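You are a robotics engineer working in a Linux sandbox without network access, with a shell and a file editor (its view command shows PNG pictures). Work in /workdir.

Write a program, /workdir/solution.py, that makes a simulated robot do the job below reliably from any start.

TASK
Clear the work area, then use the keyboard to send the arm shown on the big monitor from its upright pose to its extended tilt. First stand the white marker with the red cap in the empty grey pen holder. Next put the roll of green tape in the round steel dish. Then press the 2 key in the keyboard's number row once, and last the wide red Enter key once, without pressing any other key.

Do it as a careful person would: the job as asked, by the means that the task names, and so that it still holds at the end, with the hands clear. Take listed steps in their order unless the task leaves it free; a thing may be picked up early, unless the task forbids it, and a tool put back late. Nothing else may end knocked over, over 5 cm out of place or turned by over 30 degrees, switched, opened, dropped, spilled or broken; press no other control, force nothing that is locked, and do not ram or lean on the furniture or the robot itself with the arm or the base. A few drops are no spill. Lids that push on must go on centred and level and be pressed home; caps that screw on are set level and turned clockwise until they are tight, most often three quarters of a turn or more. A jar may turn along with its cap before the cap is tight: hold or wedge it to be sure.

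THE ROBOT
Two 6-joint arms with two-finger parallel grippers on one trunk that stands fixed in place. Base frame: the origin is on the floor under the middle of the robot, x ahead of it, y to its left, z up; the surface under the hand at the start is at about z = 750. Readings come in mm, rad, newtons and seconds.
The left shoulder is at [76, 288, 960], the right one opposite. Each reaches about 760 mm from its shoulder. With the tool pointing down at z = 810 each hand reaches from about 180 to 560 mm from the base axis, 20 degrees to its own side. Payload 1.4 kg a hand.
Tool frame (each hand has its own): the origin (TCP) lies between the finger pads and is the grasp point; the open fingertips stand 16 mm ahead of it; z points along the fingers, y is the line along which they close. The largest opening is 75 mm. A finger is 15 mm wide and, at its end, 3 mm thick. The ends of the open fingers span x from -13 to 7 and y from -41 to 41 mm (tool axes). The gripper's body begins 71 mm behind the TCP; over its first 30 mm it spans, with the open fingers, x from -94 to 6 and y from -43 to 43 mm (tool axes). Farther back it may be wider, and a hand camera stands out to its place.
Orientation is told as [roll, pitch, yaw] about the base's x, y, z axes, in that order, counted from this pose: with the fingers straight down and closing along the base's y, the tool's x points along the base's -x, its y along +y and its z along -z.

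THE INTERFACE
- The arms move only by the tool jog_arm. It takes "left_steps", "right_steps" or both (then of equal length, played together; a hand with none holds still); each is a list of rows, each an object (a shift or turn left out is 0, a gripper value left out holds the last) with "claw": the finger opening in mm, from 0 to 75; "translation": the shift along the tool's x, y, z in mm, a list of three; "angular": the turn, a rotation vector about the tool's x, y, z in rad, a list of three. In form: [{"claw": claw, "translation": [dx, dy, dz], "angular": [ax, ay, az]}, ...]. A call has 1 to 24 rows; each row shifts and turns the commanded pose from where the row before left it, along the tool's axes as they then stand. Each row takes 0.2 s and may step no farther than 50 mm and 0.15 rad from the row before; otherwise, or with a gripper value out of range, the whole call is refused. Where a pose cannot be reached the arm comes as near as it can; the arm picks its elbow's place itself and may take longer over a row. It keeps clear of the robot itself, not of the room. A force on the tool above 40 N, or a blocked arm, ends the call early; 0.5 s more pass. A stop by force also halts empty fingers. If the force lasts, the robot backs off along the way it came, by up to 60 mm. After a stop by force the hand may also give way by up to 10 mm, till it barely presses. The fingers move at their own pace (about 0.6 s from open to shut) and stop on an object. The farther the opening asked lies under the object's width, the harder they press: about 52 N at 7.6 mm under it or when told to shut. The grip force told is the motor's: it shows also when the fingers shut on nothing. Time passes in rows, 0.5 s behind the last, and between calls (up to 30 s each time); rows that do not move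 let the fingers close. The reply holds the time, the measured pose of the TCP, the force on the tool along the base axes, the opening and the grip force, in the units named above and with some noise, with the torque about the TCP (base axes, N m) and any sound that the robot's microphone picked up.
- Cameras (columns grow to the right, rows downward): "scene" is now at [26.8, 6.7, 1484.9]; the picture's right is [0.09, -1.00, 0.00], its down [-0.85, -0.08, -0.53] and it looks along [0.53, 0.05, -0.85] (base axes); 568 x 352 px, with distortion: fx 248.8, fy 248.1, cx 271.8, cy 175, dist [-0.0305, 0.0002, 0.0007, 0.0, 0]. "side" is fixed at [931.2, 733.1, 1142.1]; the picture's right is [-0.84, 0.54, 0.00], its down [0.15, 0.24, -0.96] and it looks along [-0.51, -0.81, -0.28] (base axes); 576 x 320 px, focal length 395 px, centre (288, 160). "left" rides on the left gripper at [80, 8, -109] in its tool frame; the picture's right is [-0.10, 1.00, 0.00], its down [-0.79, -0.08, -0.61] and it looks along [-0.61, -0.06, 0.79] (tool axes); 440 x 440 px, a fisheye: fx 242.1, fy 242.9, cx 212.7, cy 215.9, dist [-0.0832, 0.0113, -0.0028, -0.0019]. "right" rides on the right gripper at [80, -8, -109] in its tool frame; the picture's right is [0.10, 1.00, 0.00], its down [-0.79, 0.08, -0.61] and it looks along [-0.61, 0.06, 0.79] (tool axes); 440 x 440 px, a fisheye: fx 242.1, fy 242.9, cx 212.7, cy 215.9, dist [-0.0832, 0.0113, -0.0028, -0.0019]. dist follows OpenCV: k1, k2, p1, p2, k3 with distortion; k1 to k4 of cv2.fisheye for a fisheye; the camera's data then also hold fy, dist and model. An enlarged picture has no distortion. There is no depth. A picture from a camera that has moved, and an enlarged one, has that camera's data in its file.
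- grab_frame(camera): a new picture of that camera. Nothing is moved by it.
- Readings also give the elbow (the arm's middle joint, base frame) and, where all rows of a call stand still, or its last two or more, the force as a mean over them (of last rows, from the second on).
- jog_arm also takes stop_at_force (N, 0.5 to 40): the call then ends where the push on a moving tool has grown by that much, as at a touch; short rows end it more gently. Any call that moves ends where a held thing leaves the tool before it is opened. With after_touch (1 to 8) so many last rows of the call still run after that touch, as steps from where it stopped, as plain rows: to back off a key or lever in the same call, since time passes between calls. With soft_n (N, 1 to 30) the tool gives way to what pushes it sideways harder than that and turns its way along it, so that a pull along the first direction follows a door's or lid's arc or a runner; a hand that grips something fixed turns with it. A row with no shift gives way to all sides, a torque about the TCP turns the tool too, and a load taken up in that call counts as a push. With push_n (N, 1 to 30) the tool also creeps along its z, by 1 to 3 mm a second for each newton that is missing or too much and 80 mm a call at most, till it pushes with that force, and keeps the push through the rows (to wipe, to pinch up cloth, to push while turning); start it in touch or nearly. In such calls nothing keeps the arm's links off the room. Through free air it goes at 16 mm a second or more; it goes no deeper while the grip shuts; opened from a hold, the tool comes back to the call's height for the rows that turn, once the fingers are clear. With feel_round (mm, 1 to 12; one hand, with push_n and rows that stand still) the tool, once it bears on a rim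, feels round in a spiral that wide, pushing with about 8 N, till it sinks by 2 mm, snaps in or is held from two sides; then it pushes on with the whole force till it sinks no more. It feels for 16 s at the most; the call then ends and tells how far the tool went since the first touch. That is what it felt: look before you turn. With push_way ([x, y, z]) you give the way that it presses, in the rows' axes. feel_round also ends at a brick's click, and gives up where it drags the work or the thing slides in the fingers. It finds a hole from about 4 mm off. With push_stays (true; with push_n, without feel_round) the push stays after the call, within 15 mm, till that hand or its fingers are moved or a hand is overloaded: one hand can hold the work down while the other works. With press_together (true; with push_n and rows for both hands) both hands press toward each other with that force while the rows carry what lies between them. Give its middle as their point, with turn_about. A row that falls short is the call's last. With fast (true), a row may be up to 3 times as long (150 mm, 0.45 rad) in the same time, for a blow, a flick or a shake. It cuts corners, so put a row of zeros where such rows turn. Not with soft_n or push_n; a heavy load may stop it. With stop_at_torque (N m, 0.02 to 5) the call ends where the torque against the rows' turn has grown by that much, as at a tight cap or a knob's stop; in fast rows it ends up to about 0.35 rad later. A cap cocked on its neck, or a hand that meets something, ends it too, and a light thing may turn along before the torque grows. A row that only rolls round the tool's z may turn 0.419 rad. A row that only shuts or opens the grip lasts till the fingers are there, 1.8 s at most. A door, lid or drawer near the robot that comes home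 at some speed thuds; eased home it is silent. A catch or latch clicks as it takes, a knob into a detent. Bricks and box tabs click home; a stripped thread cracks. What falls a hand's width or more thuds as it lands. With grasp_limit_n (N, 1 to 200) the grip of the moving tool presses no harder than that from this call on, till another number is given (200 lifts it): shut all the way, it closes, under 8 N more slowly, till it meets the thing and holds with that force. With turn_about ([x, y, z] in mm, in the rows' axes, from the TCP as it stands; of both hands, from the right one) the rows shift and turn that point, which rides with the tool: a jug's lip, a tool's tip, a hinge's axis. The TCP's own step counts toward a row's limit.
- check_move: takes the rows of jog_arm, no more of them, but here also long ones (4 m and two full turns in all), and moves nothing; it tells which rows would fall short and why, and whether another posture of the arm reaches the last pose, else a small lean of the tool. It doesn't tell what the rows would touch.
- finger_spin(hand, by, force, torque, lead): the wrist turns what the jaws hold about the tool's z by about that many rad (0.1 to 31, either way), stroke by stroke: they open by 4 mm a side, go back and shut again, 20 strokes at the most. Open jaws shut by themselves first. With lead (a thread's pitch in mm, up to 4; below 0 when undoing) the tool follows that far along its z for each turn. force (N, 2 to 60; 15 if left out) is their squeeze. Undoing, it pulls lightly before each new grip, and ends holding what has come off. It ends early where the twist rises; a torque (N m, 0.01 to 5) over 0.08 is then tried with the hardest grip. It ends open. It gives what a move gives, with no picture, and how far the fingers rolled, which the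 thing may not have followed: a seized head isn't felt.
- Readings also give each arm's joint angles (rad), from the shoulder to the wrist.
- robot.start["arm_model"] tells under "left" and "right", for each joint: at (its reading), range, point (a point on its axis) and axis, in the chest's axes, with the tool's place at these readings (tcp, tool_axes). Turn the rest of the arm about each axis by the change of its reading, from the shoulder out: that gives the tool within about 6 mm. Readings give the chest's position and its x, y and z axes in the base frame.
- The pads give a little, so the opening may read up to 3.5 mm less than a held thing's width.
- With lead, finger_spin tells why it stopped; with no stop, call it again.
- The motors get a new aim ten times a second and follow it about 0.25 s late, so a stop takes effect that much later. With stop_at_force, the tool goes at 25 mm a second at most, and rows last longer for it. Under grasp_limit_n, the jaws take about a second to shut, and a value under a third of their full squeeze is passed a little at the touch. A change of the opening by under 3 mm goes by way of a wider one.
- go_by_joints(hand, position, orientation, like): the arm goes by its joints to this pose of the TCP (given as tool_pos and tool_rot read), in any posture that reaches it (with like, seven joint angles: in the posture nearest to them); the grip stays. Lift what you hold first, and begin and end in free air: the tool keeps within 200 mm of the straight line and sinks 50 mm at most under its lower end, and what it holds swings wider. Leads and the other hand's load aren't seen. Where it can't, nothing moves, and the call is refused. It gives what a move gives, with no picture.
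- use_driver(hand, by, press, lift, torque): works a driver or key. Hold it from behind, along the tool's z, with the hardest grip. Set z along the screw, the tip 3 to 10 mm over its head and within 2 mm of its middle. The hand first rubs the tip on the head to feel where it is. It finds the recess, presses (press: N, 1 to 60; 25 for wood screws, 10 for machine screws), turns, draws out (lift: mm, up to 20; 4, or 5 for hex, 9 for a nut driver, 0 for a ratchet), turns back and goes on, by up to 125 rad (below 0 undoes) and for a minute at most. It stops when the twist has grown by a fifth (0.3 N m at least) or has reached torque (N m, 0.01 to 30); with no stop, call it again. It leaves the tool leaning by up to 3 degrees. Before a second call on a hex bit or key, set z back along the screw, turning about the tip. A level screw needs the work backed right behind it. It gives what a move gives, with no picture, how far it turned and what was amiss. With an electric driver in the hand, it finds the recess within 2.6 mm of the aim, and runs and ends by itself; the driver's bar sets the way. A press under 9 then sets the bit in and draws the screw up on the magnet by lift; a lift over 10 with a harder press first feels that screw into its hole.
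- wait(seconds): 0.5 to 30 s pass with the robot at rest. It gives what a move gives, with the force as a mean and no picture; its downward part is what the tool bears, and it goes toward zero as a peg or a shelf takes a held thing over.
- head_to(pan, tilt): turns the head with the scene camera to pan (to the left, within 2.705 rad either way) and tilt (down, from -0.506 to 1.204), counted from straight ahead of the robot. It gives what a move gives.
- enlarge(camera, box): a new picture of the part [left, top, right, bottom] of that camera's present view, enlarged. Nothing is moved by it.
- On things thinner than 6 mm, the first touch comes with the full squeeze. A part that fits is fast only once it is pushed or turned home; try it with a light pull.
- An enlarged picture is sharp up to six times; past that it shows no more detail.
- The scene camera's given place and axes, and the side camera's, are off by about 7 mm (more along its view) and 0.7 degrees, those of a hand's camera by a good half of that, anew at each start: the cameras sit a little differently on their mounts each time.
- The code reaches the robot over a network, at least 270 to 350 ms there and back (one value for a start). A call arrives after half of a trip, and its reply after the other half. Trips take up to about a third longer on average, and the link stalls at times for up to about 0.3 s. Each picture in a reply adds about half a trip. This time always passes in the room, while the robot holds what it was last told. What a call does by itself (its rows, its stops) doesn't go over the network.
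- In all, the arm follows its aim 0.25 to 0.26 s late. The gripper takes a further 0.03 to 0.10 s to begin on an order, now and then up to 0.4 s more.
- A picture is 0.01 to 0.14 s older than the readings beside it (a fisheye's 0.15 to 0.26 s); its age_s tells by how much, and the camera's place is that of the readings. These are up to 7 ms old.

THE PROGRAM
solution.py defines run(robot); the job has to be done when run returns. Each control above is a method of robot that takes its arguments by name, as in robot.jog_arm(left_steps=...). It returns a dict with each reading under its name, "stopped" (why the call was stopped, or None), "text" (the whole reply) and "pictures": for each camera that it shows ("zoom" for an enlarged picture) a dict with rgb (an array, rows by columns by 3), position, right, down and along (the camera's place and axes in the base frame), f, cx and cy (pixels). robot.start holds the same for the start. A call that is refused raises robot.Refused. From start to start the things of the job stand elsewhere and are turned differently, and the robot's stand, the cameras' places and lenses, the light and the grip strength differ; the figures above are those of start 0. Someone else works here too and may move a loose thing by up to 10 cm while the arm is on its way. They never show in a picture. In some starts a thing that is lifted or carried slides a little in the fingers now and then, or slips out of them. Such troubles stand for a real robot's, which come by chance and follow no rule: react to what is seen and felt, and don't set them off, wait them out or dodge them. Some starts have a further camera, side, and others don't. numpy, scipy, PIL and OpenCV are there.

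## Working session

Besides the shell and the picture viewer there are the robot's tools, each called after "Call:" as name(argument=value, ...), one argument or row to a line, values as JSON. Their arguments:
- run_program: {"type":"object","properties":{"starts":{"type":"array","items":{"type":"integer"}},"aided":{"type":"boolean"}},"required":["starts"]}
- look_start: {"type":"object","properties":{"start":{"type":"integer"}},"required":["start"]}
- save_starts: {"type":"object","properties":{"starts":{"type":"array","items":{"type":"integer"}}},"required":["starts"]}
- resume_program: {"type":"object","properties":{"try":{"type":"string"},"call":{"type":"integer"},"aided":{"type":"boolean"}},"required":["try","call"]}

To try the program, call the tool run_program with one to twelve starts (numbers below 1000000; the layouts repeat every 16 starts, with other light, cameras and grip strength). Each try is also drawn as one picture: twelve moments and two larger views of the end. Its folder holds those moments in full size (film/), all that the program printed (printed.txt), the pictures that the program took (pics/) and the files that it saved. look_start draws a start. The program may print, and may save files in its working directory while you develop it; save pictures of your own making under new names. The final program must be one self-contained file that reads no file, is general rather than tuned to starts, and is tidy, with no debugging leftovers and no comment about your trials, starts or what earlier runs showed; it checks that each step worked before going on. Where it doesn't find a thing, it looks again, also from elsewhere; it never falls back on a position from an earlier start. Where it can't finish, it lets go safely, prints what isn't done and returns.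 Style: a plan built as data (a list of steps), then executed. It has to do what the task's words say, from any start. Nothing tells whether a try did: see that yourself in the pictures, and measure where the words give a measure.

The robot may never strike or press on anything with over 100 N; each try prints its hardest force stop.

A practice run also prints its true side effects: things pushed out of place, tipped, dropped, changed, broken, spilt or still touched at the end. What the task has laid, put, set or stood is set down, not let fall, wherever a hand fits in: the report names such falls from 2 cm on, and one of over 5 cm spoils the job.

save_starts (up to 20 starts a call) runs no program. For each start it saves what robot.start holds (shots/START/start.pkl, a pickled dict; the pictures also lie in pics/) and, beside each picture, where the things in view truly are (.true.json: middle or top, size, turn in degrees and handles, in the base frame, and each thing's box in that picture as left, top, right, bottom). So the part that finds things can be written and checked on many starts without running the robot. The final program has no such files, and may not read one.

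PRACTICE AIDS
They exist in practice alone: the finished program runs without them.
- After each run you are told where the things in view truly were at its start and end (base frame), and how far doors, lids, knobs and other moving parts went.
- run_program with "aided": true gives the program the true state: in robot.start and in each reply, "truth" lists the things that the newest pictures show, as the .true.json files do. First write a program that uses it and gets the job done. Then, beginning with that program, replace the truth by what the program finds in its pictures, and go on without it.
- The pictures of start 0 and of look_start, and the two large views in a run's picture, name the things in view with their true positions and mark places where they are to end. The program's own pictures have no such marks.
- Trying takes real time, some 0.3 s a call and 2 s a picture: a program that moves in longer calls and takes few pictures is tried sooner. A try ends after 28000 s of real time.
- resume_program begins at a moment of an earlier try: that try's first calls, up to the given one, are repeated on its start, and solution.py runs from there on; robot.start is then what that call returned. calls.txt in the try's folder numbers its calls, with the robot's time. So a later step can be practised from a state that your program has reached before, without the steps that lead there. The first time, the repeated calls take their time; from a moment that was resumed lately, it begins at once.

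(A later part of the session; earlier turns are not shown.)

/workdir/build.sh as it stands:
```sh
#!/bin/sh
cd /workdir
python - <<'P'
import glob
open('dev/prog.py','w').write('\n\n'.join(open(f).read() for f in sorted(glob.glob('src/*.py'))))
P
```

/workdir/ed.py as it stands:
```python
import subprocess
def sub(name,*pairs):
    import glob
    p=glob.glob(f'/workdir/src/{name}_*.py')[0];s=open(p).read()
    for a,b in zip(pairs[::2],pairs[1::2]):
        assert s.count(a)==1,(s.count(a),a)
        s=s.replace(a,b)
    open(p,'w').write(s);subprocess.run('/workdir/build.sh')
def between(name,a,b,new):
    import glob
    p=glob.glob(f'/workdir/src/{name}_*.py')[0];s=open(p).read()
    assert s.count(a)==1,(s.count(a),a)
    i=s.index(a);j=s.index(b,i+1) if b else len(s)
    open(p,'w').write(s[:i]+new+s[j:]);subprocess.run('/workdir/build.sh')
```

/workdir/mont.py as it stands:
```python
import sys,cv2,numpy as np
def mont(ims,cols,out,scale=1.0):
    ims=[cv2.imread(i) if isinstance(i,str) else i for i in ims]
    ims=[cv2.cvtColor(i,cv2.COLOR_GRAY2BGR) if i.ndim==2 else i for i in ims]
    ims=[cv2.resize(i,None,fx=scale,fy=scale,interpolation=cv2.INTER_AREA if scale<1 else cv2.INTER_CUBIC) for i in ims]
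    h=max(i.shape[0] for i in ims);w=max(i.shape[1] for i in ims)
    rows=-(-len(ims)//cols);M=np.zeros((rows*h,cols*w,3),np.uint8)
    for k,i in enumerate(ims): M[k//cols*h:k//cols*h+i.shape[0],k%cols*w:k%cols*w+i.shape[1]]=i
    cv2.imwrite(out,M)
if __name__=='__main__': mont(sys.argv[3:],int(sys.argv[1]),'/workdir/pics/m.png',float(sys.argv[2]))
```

```bash
cd /workdir && cat src/f_job.py | head -420
```

```text
# ---------------------------------------------------------------- how the things are handled

HOVER = 50.0            # how high above a grip the hand stops to look
SET_DOWN_GAP = 2.0      # how far above its bed a thing is let go
KEY_CORNER = np.array([7.0, 0.0, 16.0])  # the edge of the shut fingers that presses a key
KEY_HOVER = 8.0         # how high above a key the fingers stop for a last look
KEY_STROKE = 6.0        # how far below a key's top they are sent
EXTENDED_LEAN = np.radians(28)  # beyond this the arm on the monitor counts as tilted


def grip_at(x, facing, tilt, height):
    """A tool pose in a thing's frame, as low as the fingertips may go over the surface under it."""
    reach = KEY_CORNER[0] * abs(np.sin(tilt)) + (KEY_CORNER[2] - PINCH[2]) * np.cos(tilt)
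    return pointing([x, 0, max(0, reach + 2 - height)], facing, tilt)


def marker_grips():
    """Grips along the marker, with their costs; the end that is held comes to stand uppermost."""
    return [(grip_at(44 * end, facing, np.radians(tilt), MARKER.height),
             1.2 * (end < 0) + (max(tilt - 30, 0) / 12) ** 2)
            for end in (1, 0, -1) for facing in (0, np.pi) for tilt in (-24, -16, -8, 0, 10, 20, 30, 38, 46)]


def tape_grips():
    return [(grip_at(-4 * (tilt > 40), 0, np.radians(tilt), TAPE.height), (tilt / 50) ** 2)
            for tilt in (0, 10, 20, 27, 33, 38, 43, 48, 52, 55)]


def marker_approaches(grip):
    """Tool poses that lead to a grip, with their costs; fingers set askew turn the marker into line."""
    skew, held = np.radians([0, -12, 12, -24, 24, -36, 36, -45, 45])[:, None], carry(grip, PINCH) * X
    return shift(held) @ turn(Z, skew) @ turn(X, [0, -0.08, 0.08]) @ shift(-held) @ grip, 6 * np.abs(skew)


def tape_approaches(grip):
    return turn(Z, full_turn(72)) @ grip, 0.0


def marker_berths(grip):
    """Poses of the marker standing in the holder, in the holder's frame, with their costs."""
    lean = np.radians([0, -4, 4, -8, 8])[:, None]
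    upright = shift(Z * (MARKER_HALF - 45)) @ turn(-Y, np.copysign(np.pi / 2, grip[0, 3]))
    pivot = Z * (45 + HOLDER_WALL + 2 * SET_DOWN_GAP - HOLDER.height)
    return shift(pivot) @ turn(Z, full_turn(72)) @ turn(Y, lean) @ upright, (lean / 0.1) ** 2


def tape_berths(grip):
    """Poses of the tape on the dish's floor, in the dish's frame, with their costs."""
    lean = np.radians([0, 5, 10, 15, 20, -5, -10])[:, None]
    aside = np.array([0, -8, -16, -22, 8, 16])[:, None, None]
    z = SET_DOWN_GAP - DISH_DEPTH + TAPE_HALF * np.cos(lean) + TAPE_RADIUS * np.abs(np.sin(lean))
    squared = turn(Z, np.arctan2(grip[0, 1], grip[1, 1]))
    poses = turn(Z, full_turn(72)) @ shift(vectors(aside, 0, z)) @ turn(Y, lean) @ squared
    return poses, (lean / 0.25) ** 2 + (aside / 22) ** 2


@dataclass(frozen=True, eq=False)
class Handling:
    """How a thing is taken and put into its container."""
    thing: Thing
    container: Thing
    shape: np.ndarray     # the thing as balls
    width: float          # between the fingers
    opening: float        # of the fingers around it
    grips: list           # tool poses in the thing's frame, with their costs
    approaches: Callable  # the tool poses at the resting thing that give a grip, with their costs
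    berths: Callable      # its poses in the container for a grip, with their costs
    descent: float        # from over the container's rim down to the berth
    retreat: tuple        # afterwards: how far back along the fingers, and how far up
    evidence: np.ndarray  # points of the container's frame, of which some then have the thing's colour


MARKER_IN_HOLDER = Handling(
    MARKER, HOLDER, balls(grid(np.linspace(-58.5, 58.5, 9), 0, 0), 9), 2 * MARKER_RADIUS, 46.0, marker_grips(),
    marker_approaches, marker_berths, 108.0, (45, 10),
    grid(np.arange(-42, 43, 3), np.arange(-39, 40, 3), np.arange(70, 92, 3)))
TAPE_IN_DISH = Handling(
    TAPE, DISH, balls(circle(22, 0, 10), 10), 2 * TAPE_RADIUS, WIDE_OPEN, tape_grips(),
    tape_approaches, tape_berths, 48.0, (10, 55),
    np.vstack([circle(radius, z) for radius in range(10, 60, 4) for z in (-18, -14, -10)]))


def above(tool, height=HOVER):
    """A pose on the way down to a grip."""
    return shift(height * Z) @ tool @ shift(-0.15 * height * Z)


def resting_stances(arm, handling, grip, poses):
    """For each pose of the resting thing, the best tool pose for this grip and its cost."""
    approaches, costs = handling.approaches(grip)
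    tools = poses[:, None] @ approaches.reshape(-1, 4, 4)
    costs = np.broadcast_to(costs, approaches.shape[:-2]).ravel()
    costs = costs + arm.awkwardness(tools, handling.opening, handling.thing)
    usable = np.isfinite(costs)
    if usable.any():
        costs[usable] += 0.3 * arm.awkwardness(above(tools[usable]), handling.opening, handling.thing)
    return tools[np.arange(len(poses)), costs.argmin(1)], costs.min(1)


def berth_stance(arm, handling, grip, sight):
    """The best tool pose for letting go in the container with this grip, and its cost."""
    berths, costs = handling.berths(grip)
    tools = arm.world.pose(handling.container) @ berths @ grip
    costs = costs + arm.awkwardness(tools, handling.opening, handling.thing)
    usable = np.isfinite(costs)
    if usable.any():
        hovers = shift(handling.descent * Z) @ tools[usable]
        for poses in (hovers, retreated(handling, tools[usable])):
            costs[usable] += 0.6 * arm.awkwardness(poses, handling.opening, handling.thing)
        costs[usable] += arm.hiding(np.nan_to_num(arm.solve(hovers)), sight)
    return tools[np.unravel_index(costs.argmin(), costs.shape)], costs.min()


def retreated(handling, tool):
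    back, up = handling.retreat
    return shift(up * Z) @ tool @ shift(-back * Z)


# ---------------------------------------------------------------- the work

class Worker:
    """The actions and checks of which the plan is made."""

    def __init__(self, robot):
        self.world = World(robot)
        self.arms = [Arm(self.world, side) for side in SIDES]
        self.eyes = Eyes(self.world, {arm.side: arm for arm in self.arms})
        self.calibrated = []
        self.tried_stances = []  # at the keys
        self.strokes = []        # the legends of the keys that were aimed at ...
        self.clicks = []         # ... and of those that were heard to click

    def survey(self):
        self.eyes.find_keyboard()
        for thing in THINGS:
            self.eyes.find(thing)
        for arm in self.arms:
            if arm not in self.calibrated:
                self.eyes.calibrate(self.alone(arm))
                self.calibrated.append(arm)

    def is_ready(self):
        return len(self.calibrated) == len(self.arms)

    def berth(self, arm, handling, grip):
        return berth_stance(arm, handling, grip, self.eyes.sight(self.world.place(handling.container)))

    def berth_costs(self, arm, handling):
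        return np.array([cost + self.berth(arm, handling, grip)[1] for grip, cost in handling.grips])

    @staticmethod
    def resting_costs(arm, handling, poses):
        return np.array([resting_stances(arm, handling, grip, poses)[1] for grip, _ in handling.grips])

    def bare_places(self, thing):
        """Poses in which the thing could lie on the bare desk near its place."""
        middle = np.append(self.world.place(thing)[:2], DESK_Z)
        view = self.eyes.look("scene", middle, 300)
        places = middle + grid(np.arange(-210, 211, 30), np.arange(-210, 211, 30), 0)
        patches = places[:, None] + np.vstack([circle(radius, 0) for radius in np.arange(5, thing.size + 35, 6)])
        logs = view.sample(view.logs, patches)
        wood = (is_wood(logs) > 0.5) & view.shows(patches)
        if wood.any():
            wood &= np.abs(logs - np.median(logs[wood], 0)).max(-1) < 0.45
        places = places[wood.mean(1) > 0.99] + Z * thing.height
        places = places[np.argsort(norm(places - middle))[:40]]
        return (shift(places)[:, None] @ turn(Z, thing.headings[::4])).reshape(-1, 4, 4)

    def choose_way(self, handling):
        """The arm that takes the thing, what each grip costs it later, and a stopover if one is needed."""
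        now = self.world.pose(handling.thing)[None]
        taking = np.array([self.resting_costs(arm, handling, now) for arm in self.arms])
        putting = np.array([self.berth_costs(arm, handling) for arm in self.arms])[..., None]
        direct = (taking + putting).min((1, 2))
        if np.isfinite(direct.min()):
            return self.arms[direct.argmin()], putting[direct.argmin(), :, 0], None
        stopovers = self.bare_places(handling.thing)
        if len(stopovers):
            there = np.array([self.resting_costs(arm, handling, stopovers) for arm in self.arms])
            costs = (taking + there).min(1) + (there + putting).min((0, 1)) + norm((stopovers - now)[:, :3, 3]) / 200
            if np.isfinite(costs.min()):
                index, stop = np.unravel_index(costs.argmin(), costs.shape)
                return self.arms[index], there[index, :, stop], stopovers[stop]
        raise Setback(f"no arm can bring the {handling.thing.name} into the {handling.container.name}")

    def put(self, handling):
        for thing in (handling.container, handling.thing):
            self.eyes.find(thing)
        for thing in (handling.container, handling.thing):
            arm = self.nearest_arm(self.world.place(thing))
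            self.eyes.peer(arm, self.world.place(thing))
            self.eyes.spot(arm.side, thing, radius=40)
        arm, later_costs, stopover = self.choose_way(handling)
        if stopover is not None:
            self.take(arm, handling, later_costs)
            tools, costs = resting_stances(arm, handling, arm.load.grip, stopover[None])
            self.lay_down(arm, tools[0] if np.isfinite(costs[0]) else arm.load.taken_at)
            self.eyes.spot(arm.side, handling.thing, radius=40)
            arm, later_costs, stopover = self.choose_way(handling)
            if stopover is not None:
                raise Setback(f"the {handling.thing.name} still lies badly")
        self.take(arm, handling, later_costs)
        self.stow(arm)

    def nearest_arm(self, place):
        return self.alone(min(self.arms, key=lambda arm: norm(place - arm_root(arm.side))))

    def alone(self, arm):
        """Sends the other arm out of this one's way."""
        for other in self.arms:
            if other is not arm:
                other.rest()
        return arm

    def take(self, arm, handling, later_costs):
        """Lifts a thing by the grip that suits both its present place and the next."""
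        thing, world = handling.thing, self.world
        self.alone(arm).set_fingers(handling.opening)
        for _ in range(5):
            pose = world.pose(thing)
            costs = self.resting_costs(arm, handling, pose[None])[:, 0] + later_costs
            if np.isinf(costs.min()):
                raise Setback(f"the {thing.name} cannot be taken where it lies")
            grip = handling.grips[costs.argmin()][0]
            approach = inverse(pose) @ resting_stances(arm, handling, grip, pose[None])[0][0]
            if self.close_in(arm, thing, approach):
                break
        else:
            raise Setback(f"the {thing.name} does not stay in its place")
        tool = world.pose(thing) @ approach
        arm.slide(tool, tolerance=2.5, stride=8)
        arm.set_fingers(0)
        if abs(arm.opening - handling.width) > 7:
            arm.set_fingers(handling.opening)
            raise Setback(f"the fingers missed the {thing.name}")
        arm.load = Load(handling, grip @ inverse(tool) @ arm.tool, arm.tool)
        del world.headings[thing]
        arm.slide(above(tool))
        self.eyes.spot_load(arm)

    def close_in(self, arm, thing, approach):
        """Nears a thing in stages, looking at each; tells whether it still lies as planned."""
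        planned = self.world.pose(thing) @ approach

        def lies_as_planned():
            if not (self.eyes.spot(arm.side, thing, radius=25) or self.eyes.spot(arm.side, thing)
                    or self.eyes.spot("scene", thing)):
                raise Setback(f"the {thing.name} is gone from its place")
            tool = self.world.pose(thing) @ approach
            return np.abs(arm.solve(tool) - arm.solve(planned)).max() < 0.15 and norm((tool - planned)[:3, 3]) < 10

        arm.go(above(planned))
        if not lies_as_planned():
            return False
        arm.slide(above(self.world.pose(thing) @ approach, 22), tolerance=2)
        if lies_as_planned():
            return True
        arm.slide(above(planned))
        return False

    def let_go(self, arm, away):
        arm.set_fingers(arm.load.handling.opening)
        arm.load = None
        arm.slide(away)

    def lay_down(self, arm, tool):
        thing, pose = arm.load.handling.thing, tool @ inverse(arm.load.grip)
        arm.go(above(tool))
        attempt(arm.slide, shift(SET_DOWN_GAP * Z) @ tool, 3)
        self.world.note_laid(thing, pose)
        self.let_go(arm, above(tool))

    def stow(self, arm):
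        """Sets the load down in its container."""
        handling = arm.load.handling
        thing, container = handling.thing, handling.container
        for _ in range(8):
            tool, cost = self.berth(arm, handling, arm.load.grip)
            if np.isinf(cost):
                raise Setback(f"the {container.name} is out of reach with this grip")
            berth = shift(-self.world.place(container)) @ tool @ inverse(arm.load.grip)
            if self.lower(arm, berth):
                self.let_go(arm, retreated(handling, arm.tool))
                self.world.holder_filled |= container is HOLDER
                return
        raise Setback(f"the {thing.name} could not be lined up with the {container.name}")

    def lower(self, arm, berth):
        """Brings the load to a berth in stages, looking at each; tells whether it stayed in line."""
        handling = arm.load.handling
        container, descent = handling.container, handling.descent

        def at(height):
            return shift(self.world.place(container) + height * Z) @ berth @ arm.load.grip

        def in_line(planned, tolerance):
            strayed = carry(planned - at(0), carry(inverse(arm.load.grip), handling.shape[:, :3]))
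            room = joint_room(arm.solve(np.array([at(0), at(descent)])))
            return norm(strayed).max() < tolerance and room.min() > -0.03

        planned = at(0)
        arm.go(at(descent))
        if not self.eyes.spot_with_both(arm, container):
            if not self.eyes.glance(arm, container):
                self.eyes.find(container)
            if in_line(planned, 8):
                arm.go(at(descent))
        if not in_line(planned, 8):
            return False
        if not self.eyes.spot_load(arm):
            raise Setback(f"it is not to be seen how the {handling.thing.name} sits in the fingers")
        if not in_line(planned, 10):
            return False
        planned = at(0)
        arm.slide(at(descent - 8), tolerance=2.5)
        arm.slide(at(descent - 28))
        self.eyes.spot_with_both(arm, container)
        self.eyes.spot_load(arm)
        if in_line(planned, 12):
            arm.slide(at(0), tolerance=4)
            if arm.miss(at(0))[2] < 10:
                return True
        arm.slide(shift(descent * Z) @ planned)
        return False

    def is_put(self, handling):
        """Whether the head and a hand see the thing's colour at the same points of the container."""
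        self.eyes.find(handling.container)
        points = carry(self.world.pose(handling.container), handling.evidence)
        middle = points.mean(0)
        views = [self.eyes.look("scene", middle, 90)]
        arm = self.nearest_arm(middle)
        self.eyes.peer(arm, middle)
        views.append(self.eyes.look(arm.side, middle, 80))
        coloured = [view.sample(handling.thing.colour(view.logs), points) > 0.5 for view in views]
        inside = np.all(coloured, 0).sum() >= 15
        if handling.container is HOLDER:
            self.world.holder_filled = inside
        return inside

    def choose_stance(self, legend):
        """An arm, and its tool's pose on a key in the keyboard's frame, unlike those tried before."""
        tilts = np.radians([25, 20, 30, 36, 42])[:, None]
        stances = shift(KEY_TOPS[legend]) @ turn(Z, full_turn(72)) @ pointing(-1.5 * X, 0.0, tilts, KEY_CORNER)
        tools = self.world.keyboard() @ stances
        costs = np.array([arm.awkwardness(shift(4 * Z) @ tools, 0) + arm.awkwardness(shift(40 * Z) @ tools, 0)
                          + 3 * ramp(legible_letters(shift(KEY_HOVER * Z) @ stances @ arm.mount), 14, 4)
                          for arm in self.arms]) + ((tilts - tilts[0]) / 0.25) ** 2
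        for tried in self.tried_stances:
            costs += 2 * ramp(norm(((stances - tried) @ shift(-100 * Z))[..., :3, 3]), 30, 0)
        if np.isinf(costs.min()):
            raise Setback(f"the {legend} key is out of reach")
        index, tilt, facing = np.unravel_index(costs.argmin(), costs.shape)
        self.tried_stances.append(stances[tilt, facing])
        return self.arms[index], stances[tilt, facing]

    def press(self, legend):
        """Taps a key with the shut fingers, briskly so that it does not chatter, unless it has clicked already."""
        def at(height):
            return shift(height * Z) @ self.world.keyboard() @ stance

        if legend in self.clicks:
            return
        self.eyes.find_keyboard()
        arm, stance = self.choose_stance(legend)
        self.alone(arm).rise()
        arm.set_fingers(0)
        arm.go(at(40))
        for count, height in enumerate((40, 20) + (KEY_HOVER,) * 8):
            arm.slide(at(height), stride=6)
            if not self.eyes.spot_keyboard(arm.side):
                raise Setback("the hand's camera does not make out the keys")
            if norm(arm.miss(at(KEY_HOVER)) * [1, 1, 0.7]) < 1.6 + 0.2 * count:
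                break
        else:
            raise Setback(f"the fingers do not come to rest over the {legend} key")
        depth = KEY_STROKE + 2 * self.strokes.count(legend)
        self.strokes.append(legend)
        heights = [(KEY_HOVER - depth) / 2, -depth, -depth - 0.2, 14, 28, 40]
        self.world.sounds.clear()
        attempt(arm.follow, arm.solve(np.array([at(height) for height in heights])))
        if any("click" in sound for sound in self.world.sounds):
            self.clicks.append(legend)

    def is_selected(self, legend):
        """Whether the key's button is lit on the monitor; where none is seen, whether the key clicked."""
        screen = self.eyes.read_monitor()
        return screen.button == int(legend) if screen and screen.button else legend in self.clicks

    def is_tilted(self, legend):
        """Whether the arm on the monitor has leant over; where it is not seen, whether the key clicked."""
        for _ in range(3):
            self.world.call("wait", seconds=2)
            screen = self.eyes.read_monitor()
            if screen and screen.lean > EXTENDED_LEAN:
                return True
        return not screen and legend in self.clicks

    def withdraw(self):
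        """Puts back what a hand still holds, and takes both arms to their rest."""
        for arm in self.arms:
            if arm.load:
                self.world.call("wait", seconds=1)
                if arm.opening < arm.load.handling.width / 2:
                    arm.load = None
            if arm.load:
                arm.rise()
                self.lay_down(arm, arm.load.taken_at)
            arm.rest()


@dataclass(frozen=True)
class Step:
    goal: str
    action: Callable
    check: Callable
    arguments: tuple = ()
    tries: int = 4
```

```bash
cd /workdir && sed -n 410,460p src/f_job.py; cat src/c_world.py
```

```text
@dataclass(frozen=True)
class Step:
    goal: str
    action: Callable
    check: Callable
    arguments: tuple = ()
    tries: int = 4


PLAN = [
    Step("find the things and calibrate the arms", Worker.survey, Worker.is_ready),
    Step("stand the marker in the pen holder", Worker.put, Worker.is_put, (MARKER_IN_HOLDER,), 6),
    Step("put the tape in the dish", Worker.put, Worker.is_put, (TAPE_IN_DISH,), 6),
    Step("press the 2 key", Worker.press, Worker.is_selected, ("2",)),
    Step("press the Enter key", Worker.press, Worker.is_tilted, ("Enter",)),
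]


def attempt(action, *arguments):
    """The action's result, or None after a setback."""
    try:
        return action(*arguments)
    except Setback as setback:
        print(f"Setback: {setback}")
        return None


def try_step(worker, step):
    """Makes one try at a step, from and to empty hands at rest; tells whether its goal is met."""
    worker.withdraw()
    attempt(step.action, worker, *step.arguments)
    worker.withdraw()
    return step.check(worker, *step.arguments)


def run(robot):
    worker = Worker(robot)
    for index, step in enumerate(PLAN):
        if not any(attempt(try_step, worker, step) for _ in range(step.tries)):
            print("Not done: " + "; ".join(left.goal for left in PLAN[index:]))
            break
        print(f"Done: {step.goal}")
    attempt(worker.withdraw)
# ---------------------------------------------------------------- what is known

class Belief:
    """A Kalman filter over the errors of arms and cameras and the places of the things."""

    def __init__(self):
        self.spreads = {("scene", "mount"): [7, 7, 10, 0.013, 0.013, 0.013],
                        ("scene", "root"): [3, 3, 3],
                        ("scene", "play"): [0.5, 0.5, 0.5, 0.002, 0.002, 0.002],
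                        "keyboard": [1, 1, 0.01], **{thing: [1, 1, 1] for thing in THINGS}}
        for side in SIDES:
            self.spreads.update({(side, "mount"): [4, 4, 4, 0.007, 0.007, 0.007],
                                 (side, "root"): [8, 8, 8],
                                 (side, "joints"): np.radians([1, 1, 1, 2.5, 2, 2]),
                                 (side, "play"): np.radians([0.15] * 6)})
        ends = np.cumsum([len(spread) for spread in self.spreads.values()])
        self.slots = dict(zip(self.spreads, np.split(np.arange(ends[-1]), ends)))
        self.estimate = np.zeros(ends[-1]), np.diag(np.concatenate(list(self.spreads.values())) ** 2)

    @property
    def state(self):
        return self.split(self.estimate[0])

    def split(self, values):
        return {name: values[..., slot] for name, slot in self.slots.items()}

    def renewed(self, estimate, name, value, spread):
        """The estimate with all knowledge about one part replaced."""
        mean, covariance = (part.copy() for part in estimate)
        slot = self.slots[name]
        covariance[slot, :] = covariance[:, slot] = 0
        mean[slot], covariance[slot, slot] = value, np.square(spread)
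        return mean, covariance

    def corrected(self, estimate, misfit):
        """The estimate that also makes misfit(state) small, and how much the two disagreed."""
        prior, covariance = estimate
        scale = np.sqrt(np.diag(covariance))
        weights = np.linalg.inv(covariance / np.outer(scale, scale))
        probes = 1e-4 * np.vstack([np.zeros(len(prior)), np.eye(len(prior))])
        x = np.zeros(len(prior))
        for _ in range(4):
            misfits = misfit(self.split(prior + (x + probes) * scale)).reshape(len(probes), -1)
            slopes = (misfits[1:] - misfits[0]).T / 1e-4
            target = slopes @ x - misfits[0]
            remaining = np.linalg.inv(weights + slopes.T @ slopes)
            x = remaining @ slopes.T @ target
        discord = x @ weights @ x + np.sum((target - slopes @ x) ** 2)
        return (prior + x * scale, remaining * np.outer(scale, scale)), discord

    def observe(self, camera, misfit, changes=()):
        """Takes in a sighting; of the changes (name, value, spread, price) one is assumed if it pays."""
        before = self.renewed(self.estimate, (camera, "play"), 0, self.spreads[camera, "play"])
        options = [(*self.corrected(before, misfit), 0)]
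        options += [(*self.corrected(self.renewed(before, *change), misfit), price) for *change, price in changes]
        self.estimate = min(options, key=lambda option: option[1] + option[2])[0]


class World:
    """The robot's newest readings, and where things are believed to be."""

    def __init__(self, robot):
        self.robot, self.readings = robot, dict(robot.start)
        self.belief = Belief()
        self.headings = {}  # of the things that are known to rest somewhere
        self.keyboard_known = self.holder_filled = False
        self.sounds = []
        self.random = np.random.default_rng(0)

    def call(self, control, **arguments):
        try:
            reply = getattr(self.robot, control)(**arguments)
        except self.robot.Refused as refusal:
            raise Setback(f"{control} was refused: {refusal}") from refusal
        self.readings.update(reply)
        if reply.get("heard"):
            self.sounds.append(reply["heard"])
        return reply

    def place(self, thing):
        return self.belief.state[thing]

    def pose(self, thing):
        return shift(self.place(thing)) @ turn(Z, self.headings[thing])

    def keyboard(self, state=None):
        values = (state or self.belief.state)["keyboard"]
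        return shift(values * [1, 1, 0]) @ turn(Z, values[..., 2])

    def beside_keyboard(self, points):
        """How far points are from the keyboard as seen from above; negative over it."""
        return box_distance(carry(inverse(self.keyboard()), points)[..., :2], *np.array(KEYBOARD_BOX)[:, :2])

    def note_thing(self, view, thing, pose):
        seen = carry(inverse(view.pose), pose[:3, 3])
        ray = np.outer(unit(seen), unit(seen))
        weights = (np.eye(3) - ray) / 0.8 + ray / (0.012 * norm(seen))

        def misfit(state):
            return ((inverse(view.locate(state)) @ shift(state[thing]))[..., :3, 3] - seen) @ weights

        on_desk = np.append(pose[:2, 3], DESK_Z + thing.height)
        moved, raised = (thing, on_desk, [100, 100, thing.footing], 20), (thing, on_desk, [100, 100, 25], 35)
        self.belief.observe(view.camera, misfit, [moved, raised])
        self.headings[thing] = heading(view.locate(self.belief.state) @ inverse(view.pose) @ pose)

    def note_laid(self, thing, pose):
        self.belief.estimate = self.belief.renewed(self.belief.estimate, thing, pose[:3, 3], [10, 10, 3])
        self.headings[thing] = heading(pose)

    def note_keyboard(self, view, tops, rays, pose):
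        def misfit(state):
            return np.cross(carry(inverse(view.locate(state)) @ self.keyboard(state), tops), rays) / 0.5

        self.belief.observe(view.camera, misfit, [("keyboard", [*pose[:2, 3], heading(pose)], [100, 100, 0.5], 30)])
        self.keyboard_known = True

    def note_fingertips(self, arm, in_camera):
        def misfit(state):
            return (carry(arm.mount @ nudge(state[arm.side, "mount"]), in_camera) - FINGERTIPS) / 0.4

        self.belief.observe(arm.side, misfit)

    def clearance(self, points, spared=None):
        """How far points are from the desk, the robot's trunk and all known things but one."""
        gaps = [points[..., 2] - DESK_Z, box_distance(points, *SHELF), segment_distance(points, *NECK) - 70]
        if self.keyboard_known:
            gaps.append(keyboard_distance(carry(inverse(self.keyboard()), points)))
        for thing in self.headings:
            local = carry(inverse(self.pose(thing)), points)
            gaps.append(ring_distance(local, (-130, 130), (-200, -thing.height)))  # what it rests on
            if thing is not spared:
                gaps.append(thing.distance(local))
            if thing is HOLDER and self.holder_filled:
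                gaps.append(ring_distance(local, (-50, 50), (50, 2 * MARKER_HALF - thing.height)))
        return np.min(gaps, 0)
```

```bash
cd /workdir && cat src/d_arm.py src/e_eyes.py
```

```text
# ---------------------------------------------------------------- moving an arm

FRICTION_LAG = np.array([3, 12, 6, 5.5, 6, 4.5]) / 1000  # how far each joint stops short of its aim
LEARNING_RATE = 0.2
ROW_GRAIN = np.repeat([0.1, np.radians(0.01)], 3)        # to which the robot rounds a row's shift and turn
REST_POSTURES = np.array([[1.0, 0.13, 1.6, 1.4, 0, 0], [-0.1, 0.55, 1.0, 1.4, 0, 0]])  # aside, and ahead


@dataclass
class Load:
    """A thing in a hand."""
    handling: "Handling"
    grip: np.ndarray      # the tool's pose in the thing's frame
    taken_at: np.ndarray  # the tool's pose when the fingers shut


class Arm:
    """One arm. Its joints are as the motors read them; its tool poses are those believed true."""

    def __init__(self, world, side):
        self.world, self.side = world, side
        self.aim, self.aim_exact = self.read_pose(), False
        self.mount = inverse(self.aim) @ stated_pose(world.readings["pictures"][side])
        self.rests = REST_POSTURES * [SIDES[side], 1, 1, 1, 1, 1]
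        self.lag = FRICTION_LAG.copy()
        self.load = None

    def reading(self, name):
        return self.world.readings[f"{self.side}_{name}"]

    def read_pose(self):
        rotation = Rotation.from_euler("xyz", self.reading("tool_rot")).as_rotvec()
        return shift(self.reading("tool_pos")) @ turn(rotation) @ TOOL_DOWN

    @property
    def joints(self):
        return solve_joints(self.side, self.read_pose())

    @property
    def opening(self):
        return self.reading("grip_width")

    @property
    def tool(self):
        return self.links(self.joints)[-1]

    def offsets(self, state):
        return state[self.side, "joints"] + state[self.side, "play"]

    def links(self, joints, state=None):
        state = state or self.world.belief.state
        return [shift(state[self.side, "root"]) @ link for link in link_poses(self.side, joints + self.offsets(state))]

    def solve(self, tools):
        state = self.world.belief.state
        return solve_joints(self.side, shift(-state[self.side, "root"]) @ tools) - self.offsets(state)

    def gaps(self, joints, opening, spared=None, load=None):
        """The balls of the arm and its load at lists of joints: their middles, radii and free room."""
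        links = self.links(joints)
        parts = body_parts(self.side, opening)
        if load:
            shape = load.handling.shape
            parts["load"] = 6, np.c_[carry(inverse(load.grip), shape[:, :3]), shape[:, 3]]
        placed = {name: carry(links[index], rows[:, :3]) for name, (index, rows) in parts.items()}
        other_root = arm_root(self.side) * [1, -1, 1]
        gaps = []
        for name, middles in placed.items():
            gap = np.minimum(self.world.clearance(middles, spared),
                             segment_distance(middles, other_root - 60 * Z, other_root + 260 * Z) - 90)
            if name in ("finger", "thumb", "camera", "load"):
                for link in ("upper arm", "forearm"):
                    gap = np.minimum(gap, segment_distance(middles, placed[link][:, :1], placed[link][:, -1:]) - 50)
            gaps.append(gap)
        radii = np.concatenate([rows[:, 3] for _, rows in parts.values()])
        return np.concatenate(list(placed.values()), 1), radii, np.concatenate(gaps, 1) - radii

    def hiding(self, joints, sight):
        """How much the arm blocks a line of sight at lists of joints, from 0 to 1."""
        middles, radii, _ = self.gaps(joints, self.opening)
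        return ramp((segment_distance(middles, *sight) - radii).min(1), 35, -15)

    def awkwardness(self, tools, opening, spared=None, least_margin=2.0):
        """What speaks against each tool pose: joints near their limits and tight room."""
        joints = self.solve(tools)
        room = joint_room(joints)
        costs = np.full(room.shape[:-1], np.inf)
        reached = room.min(-1) > 0
        if reached.any():
            middles, radii, gaps = self.gaps(joints[reached], opening, spared)
            from_pads = norm((carry(inverse(tools[reached]), middles) - PINCH) * [1, 0, 1])
            margins = np.maximum(least_margin, np.minimum(0.2 * from_pads, 30))
            free = np.minimum((gaps / margins).min(1), 1)
            costs[reached] = np.exp(-room[reached] / 0.15).sum(1) + np.where(free > 0.3, 6 * (1 - free) ** 2, np.inf)
        return costs

    def path_costs(self, paths):
        """The lengths of paths, and what speaks against them."""
        flat = paths.reshape(-1, 6)
        middles, radii, gaps = self.gaps(flat, self.opening, load=self.load)
        gap = gaps.min(1).reshape(len(paths), -1)
        height = (middles[..., 2] - radii - DESK_Z).min(1).reshape(gap.shape)
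        room = joint_room(paths).min(2)
        tight = ramp(gap, 35, -35) ** 2 * 4 + ramp(height, 65, 0) ** 2
        if self.load:
            places = (self.links(paths)[-1] @ inverse(self.load.grip))[..., :3, 3]
            stray = segment_distance(places, places[0, 0], places[0, -1] + Z)
            over_keys = ramp(self.world.beside_keyboard(places), self.load.handling.thing.size, 0)
            tight += (np.maximum(stray - 30, 0) / 100) ** 2 + 0.5 * over_keys
        length = norm(np.diff(paths, axis=1) * [1, 1, 1, 0.5, 0.5, 0.3]).sum(1)
        blocked = np.maximum(min(12, *gap[0, [0, -1]] - 3) - gap.min(1), 0) + 100 * np.maximum(
            min(0, room[0, 0]) - room.min(1), 0)
        return length * (1 + 8 * tight.mean(1)) + 10 * blocked, blocked > 0

    def route(self, goal):
        """A smooth path of joints to the goal, bent round what is in the way."""
        share = np.linspace(0, 1, 25)[:, None]
        bows = np.hstack([np.sin(np.pi * share), np.sin(2 * np.pi * share) / 2, np.sin(3 * np.pi * share) / 4])
        path = self.joints + share * (goal - self.joints)
        size = min(1.0, norm(goal - self.joints))
        for round_, spread in enumerate([0.25, 0.15, 0.08, 0.05] + [0.5, 0.3, 0.15, 0.08] * 3):
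            bends = self.world.random.normal(0, spread * size, (60, 3, 6))
            bends[0] = 0
            paths = path + bows @ bends
            costs, blocked = self.path_costs(paths)
            path = paths[costs.argmin()]
            if round_ % 4 == 3 and not blocked[costs.argmin()]:
                return path
        raise Setback(f"the {self.side} arm finds no free way")

    def timed(self, path, stride):
        """The path in steps of one row, which begin and end gently."""
        poses = forward(self.side, path)
        steps = as_nudge(inverse(poses[:-1]) @ poses[1:])
        run = np.r_[0, np.cumsum(np.maximum(norm(steps[:, :3]), 290 * norm(steps[:, 3:])) + 1e-9)]
        count = int(run[-1] / stride) + 3
        pace = np.minimum(np.minimum(np.arange(count) + 1, count - np.arange(count)), 3)
        marks = np.cumsum(pace) / pace.sum() * run[-1]
        return np.transpose([np.interp(marks, run, angles) for angles in path.T])

    def jog(self, rows):
        for first in range(0, len(rows), 24):
            reply = self.world.call("jog_arm", **{f"{self.side}_steps": rows[first:first + 24]})
            if reply["stopped"]:
                self.aim, self.aim_exact = self.read_pose(), False
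                raise Setback(f"the {self.side} arm stopped: {reply['stopped']}")

    def rows_to(self, pose):
        """Rows, each within the limits, that take the motors' aim on to a pose."""
        whole = as_nudge(inverse(self.aim) @ pose)
        count = int(max(norm(whole[:3]) / 48, norm(whole[3:]) / 0.145)) + 1
        for waypoint in self.aim @ nudge(np.linspace(0, whole, count + 1)[1:]):
            row = np.round(as_nudge(inverse(self.aim) @ waypoint) / ROW_GRAIN) * ROW_GRAIN
            self.aim = self.aim @ nudge(row)
            yield {"translation": row[:3].tolist(), "angular": row[3:].tolist()}

    def follow(self, path):
        """Leads the joints along a path, aiming ahead by as much as friction holds them back.

        Where they end teaches the arm its friction, and any steady offset of its aim.
        """
        start = self.joints
        ways = np.tanh(np.diff(path, axis=0, prepend=[start]) / 2e-4)
        aims = path + self.lag * ways
        self.jog([row for pose in forward(self.side, aims) for row in self.rows_to(pose)])
        slid = (np.abs(ways[-1]) > 0.9) & ((self.joints - start) * ways[-1] > 0.003)
        felt = np.clip((aims[-1] - self.joints) * np.sign(ways[-1]), 0.3 * FRICTION_LAG, 2.2 * FRICTION_LAG)
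        self.lag += LEARNING_RATE * (felt - self.lag) * slid
        self.aim = forward(self.side, aims[-1] + LEARNING_RATE * np.clip(self.joints - path[-1], -0.02, 0.02))

    def line(self, tool, stride=12):
        """A timed path on which the tool goes straight to a pose."""
        path = self.solve(self.tool @ nudge(np.linspace(0, as_nudge(inverse(self.tool) @ tool), 12)))
        if joint_room(path[1:]).min() < min(-0.04, joint_room(self.joints).min()):
            raise Setback(f"the {self.side} arm cannot go straight there")
        return self.timed(path, stride)

    def miss(self, tool):
        """Where the pinch is, counted from where the pose would have it."""
        return carry(self.tool, PINCH) - carry(tool, PINCH)

    def slide(self, tool, tolerance=np.inf, stride=12):
        """Goes straight to a pose, and corrects what is left beyond the tolerance."""
        self.follow(self.line(tool, stride))
        for _ in range(3):
            if norm(self.miss(tool)) > tolerance:
                self.follow(self.line(tool))

    def travel(self, goal):
        """Brings the joints to a goal through free air."""
        if joint_room(goal).min() < -0.04:
            raise Setback(f"the {self.side} arm does not reach there")
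        if np.abs(goal - self.joints).max() > 0.025:
            self.follow(self.timed(self.route(goal), 38))

    def go(self, tool):
        self.travel(self.solve(tool))

    def rise(self):
        """Lifts the hand clear of the desk, and makes sure where the motors aim."""
        height = np.clip(DESK_Z + 200 - self.tool[2, 3], 0, 70)
        inward = unit(arm_root(self.side) - self.tool[:3, 3]) * [1, 1, 0]
        for offset in (Z, Z + 0.3 * inward, Z - 0.3 * inward, 0.5 * Z):
            raised = shift(offset * height) @ self.tool
            if height > 5 and joint_room(self.solve(raised)).min() > -0.02:
                self.slide(raised, stride=25)
                break
        if not self.aim_exact:
            self.aim = self.read_pose()
            self.world.call("go_by_joints", hand=self.side, position=self.reading("tool_pos"),
                            orientation=self.reading("tool_rot"), like=self.reading("joint angles"))
            self.aim_exact = True

    def rest(self, posture=0):
        if np.abs(self.rests[posture] - self.joints).max() > 0.1 or not self.aim_exact:
            self.rise()
            self.travel(self.rests[posture])

    def rest_clear_of(self, sight):
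        self.rest((self.hiding(self.rests, sight) + [0, 0.2]).argmin())

    def set_fingers(self, opening):
        if abs(opening - self.opening) > 2:
            self.jog([{"claw": float(opening)}])
# ---------------------------------------------------------------- looking

MOVED_AT_MOST = 120.0  # how far around its last place a thing is sought first
AIMING_ERRORS = sorted(grid(range(-2, 3), range(-1, 2), range(-1, 2)) * 0.07, key=norm)  # of a hand's camera


def agreed(sightings):
    """The points on which enough of the (points, trust) sightings agree, or None."""
    points, trust = (np.array(column) for column in zip(*sightings))
    votes = max((norm(points[:, None] - points).max(2) < 1.5) * trust, key=sum)
    return np.average(points, 0, votes) if votes.sum() > 1.6 else None


class Eyes:
    """Takes pictures and tells the world what they show."""

    def __init__(self, world, arms):
        self.world, self.arms = world, arms
        self.frames = dict(world.readings["pictures"])  # the newest whole picture of each camera
        self.keyboard_finder = KeyboardFinder()

    def view(self, camera, picture):
        arm = self.arms.get(camera)
        joints = arm and arm.joints

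        def locate(state):
            if arm:
                return arm.links(joints, state)[-1] @ arm.mount @ nudge(state[camera, "mount"])
            askew = nudge(state[camera, "mount"] + state[camera, "play"])
            return shift(state[camera, "root"]) @ stated_pose(picture) @ askew

        return View(picture, camera, locate, self.world.belief.state)

    def lens(self, camera):
        """The camera as it now stands, for telling where things would appear."""
        return self.view(camera, self.frames[camera])

    def shoot(self, camera, pixels=None):
        """A new picture: all that the camera sees, or enlarged around some pixels."""
        if camera in self.arms:
            self.world.call("wait", seconds=0.5)
        if pixels is not None:
            size = self.frames[camera]["rgb"].shape[1::-1]
            low, high = np.clip([pixels.min(0), pixels.max(0)], 0, size)
            if 20 < min(high - low) and max(high - low) < (230 if camera in self.arms else 400):
                reply = self.world.call("enlarge", camera=camera, box=[*low.tolist(), *high.tolist()])
                return self.view(camera, reply["pictures"]["zoom"])
        self.frames[camera] = self.world.call("grab_frame", camera=camera)["pictures"][camera]
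        return self.view(camera, self.frames[camera])

    def turn_head(self, pan, tilt):
        self.world.call("head_to", pan=float(np.clip(pan, -2.6, 2.6)), tilt=float(np.clip(tilt, 0, 1.15)))
        return self.look("scene")

    def look(self, camera, target=None, radius=0.0):
        """A new picture, enlarged around a target if one is given, with the arms marked as hiding."""
        pixels = None
        if target is not None:
            region, lens = ball_surfaces(balls(target, radius)), self.lens(camera)
            if camera == "scene" and not lens.shows(region).all():
                toward = target - lens.eye
                lens = self.turn_head(np.arctan2(toward[1], toward[0]), np.arctan2(-toward[2], norm(toward[:2])))
            pixels = lens.pixels(region)
        view = self.shoot(camera, pixels)
        for side, arm in self.arms.items():
            links = arm.links(arm.joints)
            for name, (index, rows) in body_parts(side, arm.opening).items():
                if (side, name) != (camera, "camera"):
                    view.hide(carry(links[index], ball_surfaces(rows)))
        return view

    def free_arms(self):
        return [] if any(arm.load for arm in self.arms.values()) else list(self.arms.values())

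    def sight(self, target):
        return np.asarray(self.frames["scene"]["position"]), target

    def clear_sight(self, target):
        for arm in self.free_arms():
            arm.rest_clear_of(self.sight(target))

    def sweep(self):
        """Yields wide views with the head turned ever elsewhere, then with the arms elsewhere too."""
        for posture in range(len(REST_POSTURES)):
            for arm in self.free_arms():
                arm.rest(posture)
            for pan in (0.0, -0.9, 0.9):
                yield self.turn_head(pan, 0.95)

    def look_past_load(self, camera, target=None, radius=0.0):
        view = self.look(camera, target, radius)
        for arm in self.arms.values():
            if arm.load:
                view.hide(carry(arm.tool @ inverse(arm.load.grip), ball_surfaces(arm.load.handling.shape)))
        return view

    def spot(self, camera, thing, around=None, radius=MOVED_AT_MOST):
        """Looks for a resting thing near a place, or else its last one; tells whether it was seen."""
        around = self.world.place(thing) if around is None else around
        view = self.look_past_load(camera, around, thing.size + radius)
        pose = find_resting(view, thing, around, radius)
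        if pose is None or self.world.beside_keyboard(pose[:3, 3]) < 0:
            return False
        self.world.note_thing(view, thing, pose)
        return True

    def spot_with_both(self, arm, thing):
        """Looks for a thing with the head and with a hand; tells whether either saw it."""
        return any([self.spot("scene", thing), self.spot(arm.side, thing, radius=30)])

    def find(self, thing):
        """Finds a thing with the head's camera, wherever it is."""
        if thing in self.world.headings:
            self.clear_sight(self.world.place(thing))
            if self.spot("scene", thing):
                return
        z = DESK_Z + thing.height
        for view in self.sweep():
            spots = find_spots(view, thing.colour, z + thing.spot[2], thing.rings, ORIGIN, 950, 6)
            if any(self.spot("scene", thing, np.append(spot[:2], z), 50)
                   for spot in spots if self.world.beside_keyboard(spot) > 0):
                return
        raise Setback(f"the {thing.name} is not to be seen")

    def glance(self, arm, thing):
        """Shifts a hand a little, so that its camera sees a thing past the fingers and their load."""
        view = self.look_past_load(arm.side)
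        offsets = np.vstack([circle(radius, 15, 12) for radius in (60, 100)])
        shown = view.shows(self.world.place(thing) + circle(thing.size / 2, thing.height) - offsets[:, None]).mean(1)
        tools = shift(offsets) @ arm.tool
        costs = arm.awkwardness(tools, arm.opening) - 4 * shown + norm(offsets) / 100
        if np.isfinite(costs.min()):
            arm.go(tools[costs.argmin()])
        return self.spot(arm.side, thing)

    def spot_keyboard(self, camera, pose=None):
        """Reads the keys near a pose, or else the last one: all of them, or the nearest ones enlarged."""
        pose = self.world.keyboard() if pose is None else pose
        eye = self.lens(camera).eye
        nearest = np.mean(sorted(carry(pose, LETTER_KEYS), key=lambda top: norm(top - eye))[:14], 0)
        for middle, radius in ((carry(pose, KEY_TOPS["U"]), 190), (nearest, min(0.4 * norm(nearest - eye), 110))):
            view = self.look(camera, middle, radius)
            for error in AIMING_ERRORS if camera in self.arms else [ORIGIN]:
                sighting = self.keyboard_finder.track(view, view.pose @ turn(error) @ inverse(view.pose) @ pose)
                if sighting:
                    self.world.note_keyboard(view, *sighting)
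                    return True
        return False

    def find_keyboard(self):
        if self.world.keyboard_known:
            self.clear_sight(carry(self.world.keyboard(), KEY_TOPS["U"]))
            if self.spot_keyboard("scene"):
                return
        for view in self.sweep():
            if any(self.spot_keyboard("scene", pose) for pose in self.keyboard_finder.guesses(view)):
                return
        raise Setback("the keyboard is not to be seen")

    def spot_fingertips(self, arm):
        """Where the open fingertips appear, in the camera's frame, and how much to trust that."""
        region = ball_surfaces(balls(carry(arm.tool, FINGERTIPS), 30))
        view = self.shoot(arm.side, self.lens(arm.side).pixels(region))
        borders, slack = partial(finger_borders, opening=arm.opening), np.array([5, 5, 5, 0.01, 0.001, 0.01])
        fits = [fit_outline(view, borders, start, start, slack, (7, 7, 4, 2, 1, 1))
                for start in arm.tool @ shift(grid([-4, 4], [-4, 4], [-8, 0, 8]))]
        best = max(fits, key=lambda fit: fit.match)
        return carry(inverse(view.pose) @ best.pose, FINGERTIPS), ramp(best.match, 0.6, 1)

    def spot_load(self, arm):
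        """Measures how a thing sits in the fingers, by the camera that sees more of it."""
        thing, pinch = arm.load.handling.thing, arm.tool @ shift(PINCH)
        starts = pinch @ turn(Y, [0, -0.15, 0.15, -0.3, 0.3, -0.5, 0.5]) @ shift(-PINCH) @ inverse(arm.load.grip)
        fits = []
        for camera, slack in ((arm.side, [8, 1, 8, 0.02, 0.1, 0.02]), ("scene", [6, 3, 6, 0.02, 0.1, 0.02])):
            view = self.look(camera, starts[0, :3, 3], thing.size + 25)
            fits += [fit_outline(view, thing.borders, start, pinch, np.array(slack), least_shown=0.3)
                     for start in starts]
        best = max(fits, key=lambda fit: fit.support)
        if best.support > 15:
            arm.load.grip = inverse(best.pose) @ arm.tool
        return best.support > 15

    def viewpoints(self, arm, targets, nearest, farthest, count=2000):
        """Tool poses, well in free air, from which a hand's camera looks down on one of the targets."""
        target = self.world.random.choice(targets, count)
        away = target - arm_root(arm.side)
        swing, tilt, roll, distance = self.world.random.uniform(
            [-1.3, -0.4, -0.5, nearest], [1.3, 0.8, 0.5, farthest], (count, 4)).T
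        ahead = arm.mount[:3, 3] + distance[:, None] * unit(Z - 0.25 * X)
        tools = (shift(target) @ turn(Z, np.arctan2(away[:, 1], away[:, 0]) + swing) @ turn(X, roll)
                 @ pointing(ORIGIN, 0.0, tilt, ahead))
        steep = unit((tools @ arm.mount)[:, :3, 3] - target)[:, 2] > 0.55
        tools = tools[steep & (tools[:, 2, 3] > DESK_Z + 100)]
        costs = arm.awkwardness(tools, arm.opening, least_margin=50)
        if costs.min() > 2:
            raise Setback(f"the {arm.side} hand has no place to look from")
        return tools[costs < costs.min() + 0.5]

    def peer(self, arm, target):
        """Brings a hand's camera to where it sees a target well."""
        tools = self.viewpoints(arm, [target], 200, 290)
        arm.go(tools[(norm(arm.solve(tools) - arm.joints) + 3 * tools[:, 2, 2]).argmin()])

    def calibrate(self, arm):
        """Learns an arm's errors from the keyboard and its fingertips, seen in unlike postures."""
        arm.set_fingers(WIDE_OPEN)
        visited, sightings, fingertips = [], 0, [self.spot_fingertips(arm)]
        while sightings < 4 or agreed(fingertips) is None:
            if len(visited) == 10:
                raise Setback(f"the {arm.side} hand's camera does not make out the keyboard and its fingers")
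            tools = self.viewpoints(arm, carry(self.world.keyboard(), [KEY_TOPS[key] for key in "THIL"]), 190, 330)
            joints = arm.solve(tools)
            novelty = norm(joints[:, None] - visited).min(1) if visited else -norm(joints - np.median(joints, 0))
            arm.go(tools[novelty.argmax()])
            visited.append(arm.joints)
            sightings += self.spot_keyboard(arm.side)
            if agreed(fingertips) is None:
                fingertips.append(self.spot_fingertips(arm))
        self.world.note_fingertips(arm, agreed(fingertips))

    def read_monitor(self):
        """What the monitor behind the keyboard shows; None if it cannot be made out."""
        keyboard = self.world.keyboard()
        for aside in (0.0, -0.7, 0.7):
            wide = self.turn_head(heading(keyboard) + np.pi / 2 + aside, 0.4)
            for pixel in screen_guesses(wide):
                half = wide.focal * [0.45, 0.28]
                shown = read_screen(self.shoot("scene", np.array([pixel - half, pixel + half])), keyboard)
                if shown:
                    return shown
        return None
```

```bash
cd /workdir && python - <<'P'
from ed import sub
sub('f', '''    """The action's result, or None after a setback."""
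    try:
        return action(*arguments)
    except Setback as setback:
''', '''    """The action's result, or None after a setback; a pose or a picture that makes no sense counts as one."""
    try:
        return action(*arguments)
    except (Setback, ValueError, cv2.error) as setback:
''')
P
awk 'length>120' src/*.py; ls runs | tail -16; cat dev/show.py | head -30; cat dev/d.sh
```

```text
033_start35
033_start36
033_start37
033_start39
033_start48
033_start50
034_start39
034_start40
034_start41
034_start43
034_start44
034_start45
035_start46
035_start47
035_start49
035_start54
import pickle,sys,numpy as np
sys.path.insert(0,'/workdir')
from mont import mont
L=pickle.load(open(f'/workdir/runs/{sys.argv[1]}/log.pkl','rb'))
ims=[]
for n in map(int,sys.argv[4:]):
    c,a,r=L[n-1];print(n,c,{k:np.round(v) if k=='box' else v for k,v in a.items() if 'steps' not in k})
    for k,p in r['pictures'].items(): ims.append(np.array(p['rgb'])[:,:,::-1].copy())
mont(ims,int(sys.argv[2]),'/workdir/pics/m.png',float(sys.argv[3]))
#!/bin/sh
# d.sh RUN FROM TO [width]
sed -n "/$2/,/$3/p" /workdir/runs/$1/diag.txt | sed 's/lag \[[^]]*\]//; s/-> None //; s/  */ /g' | cut -c1-${4:-170}
```

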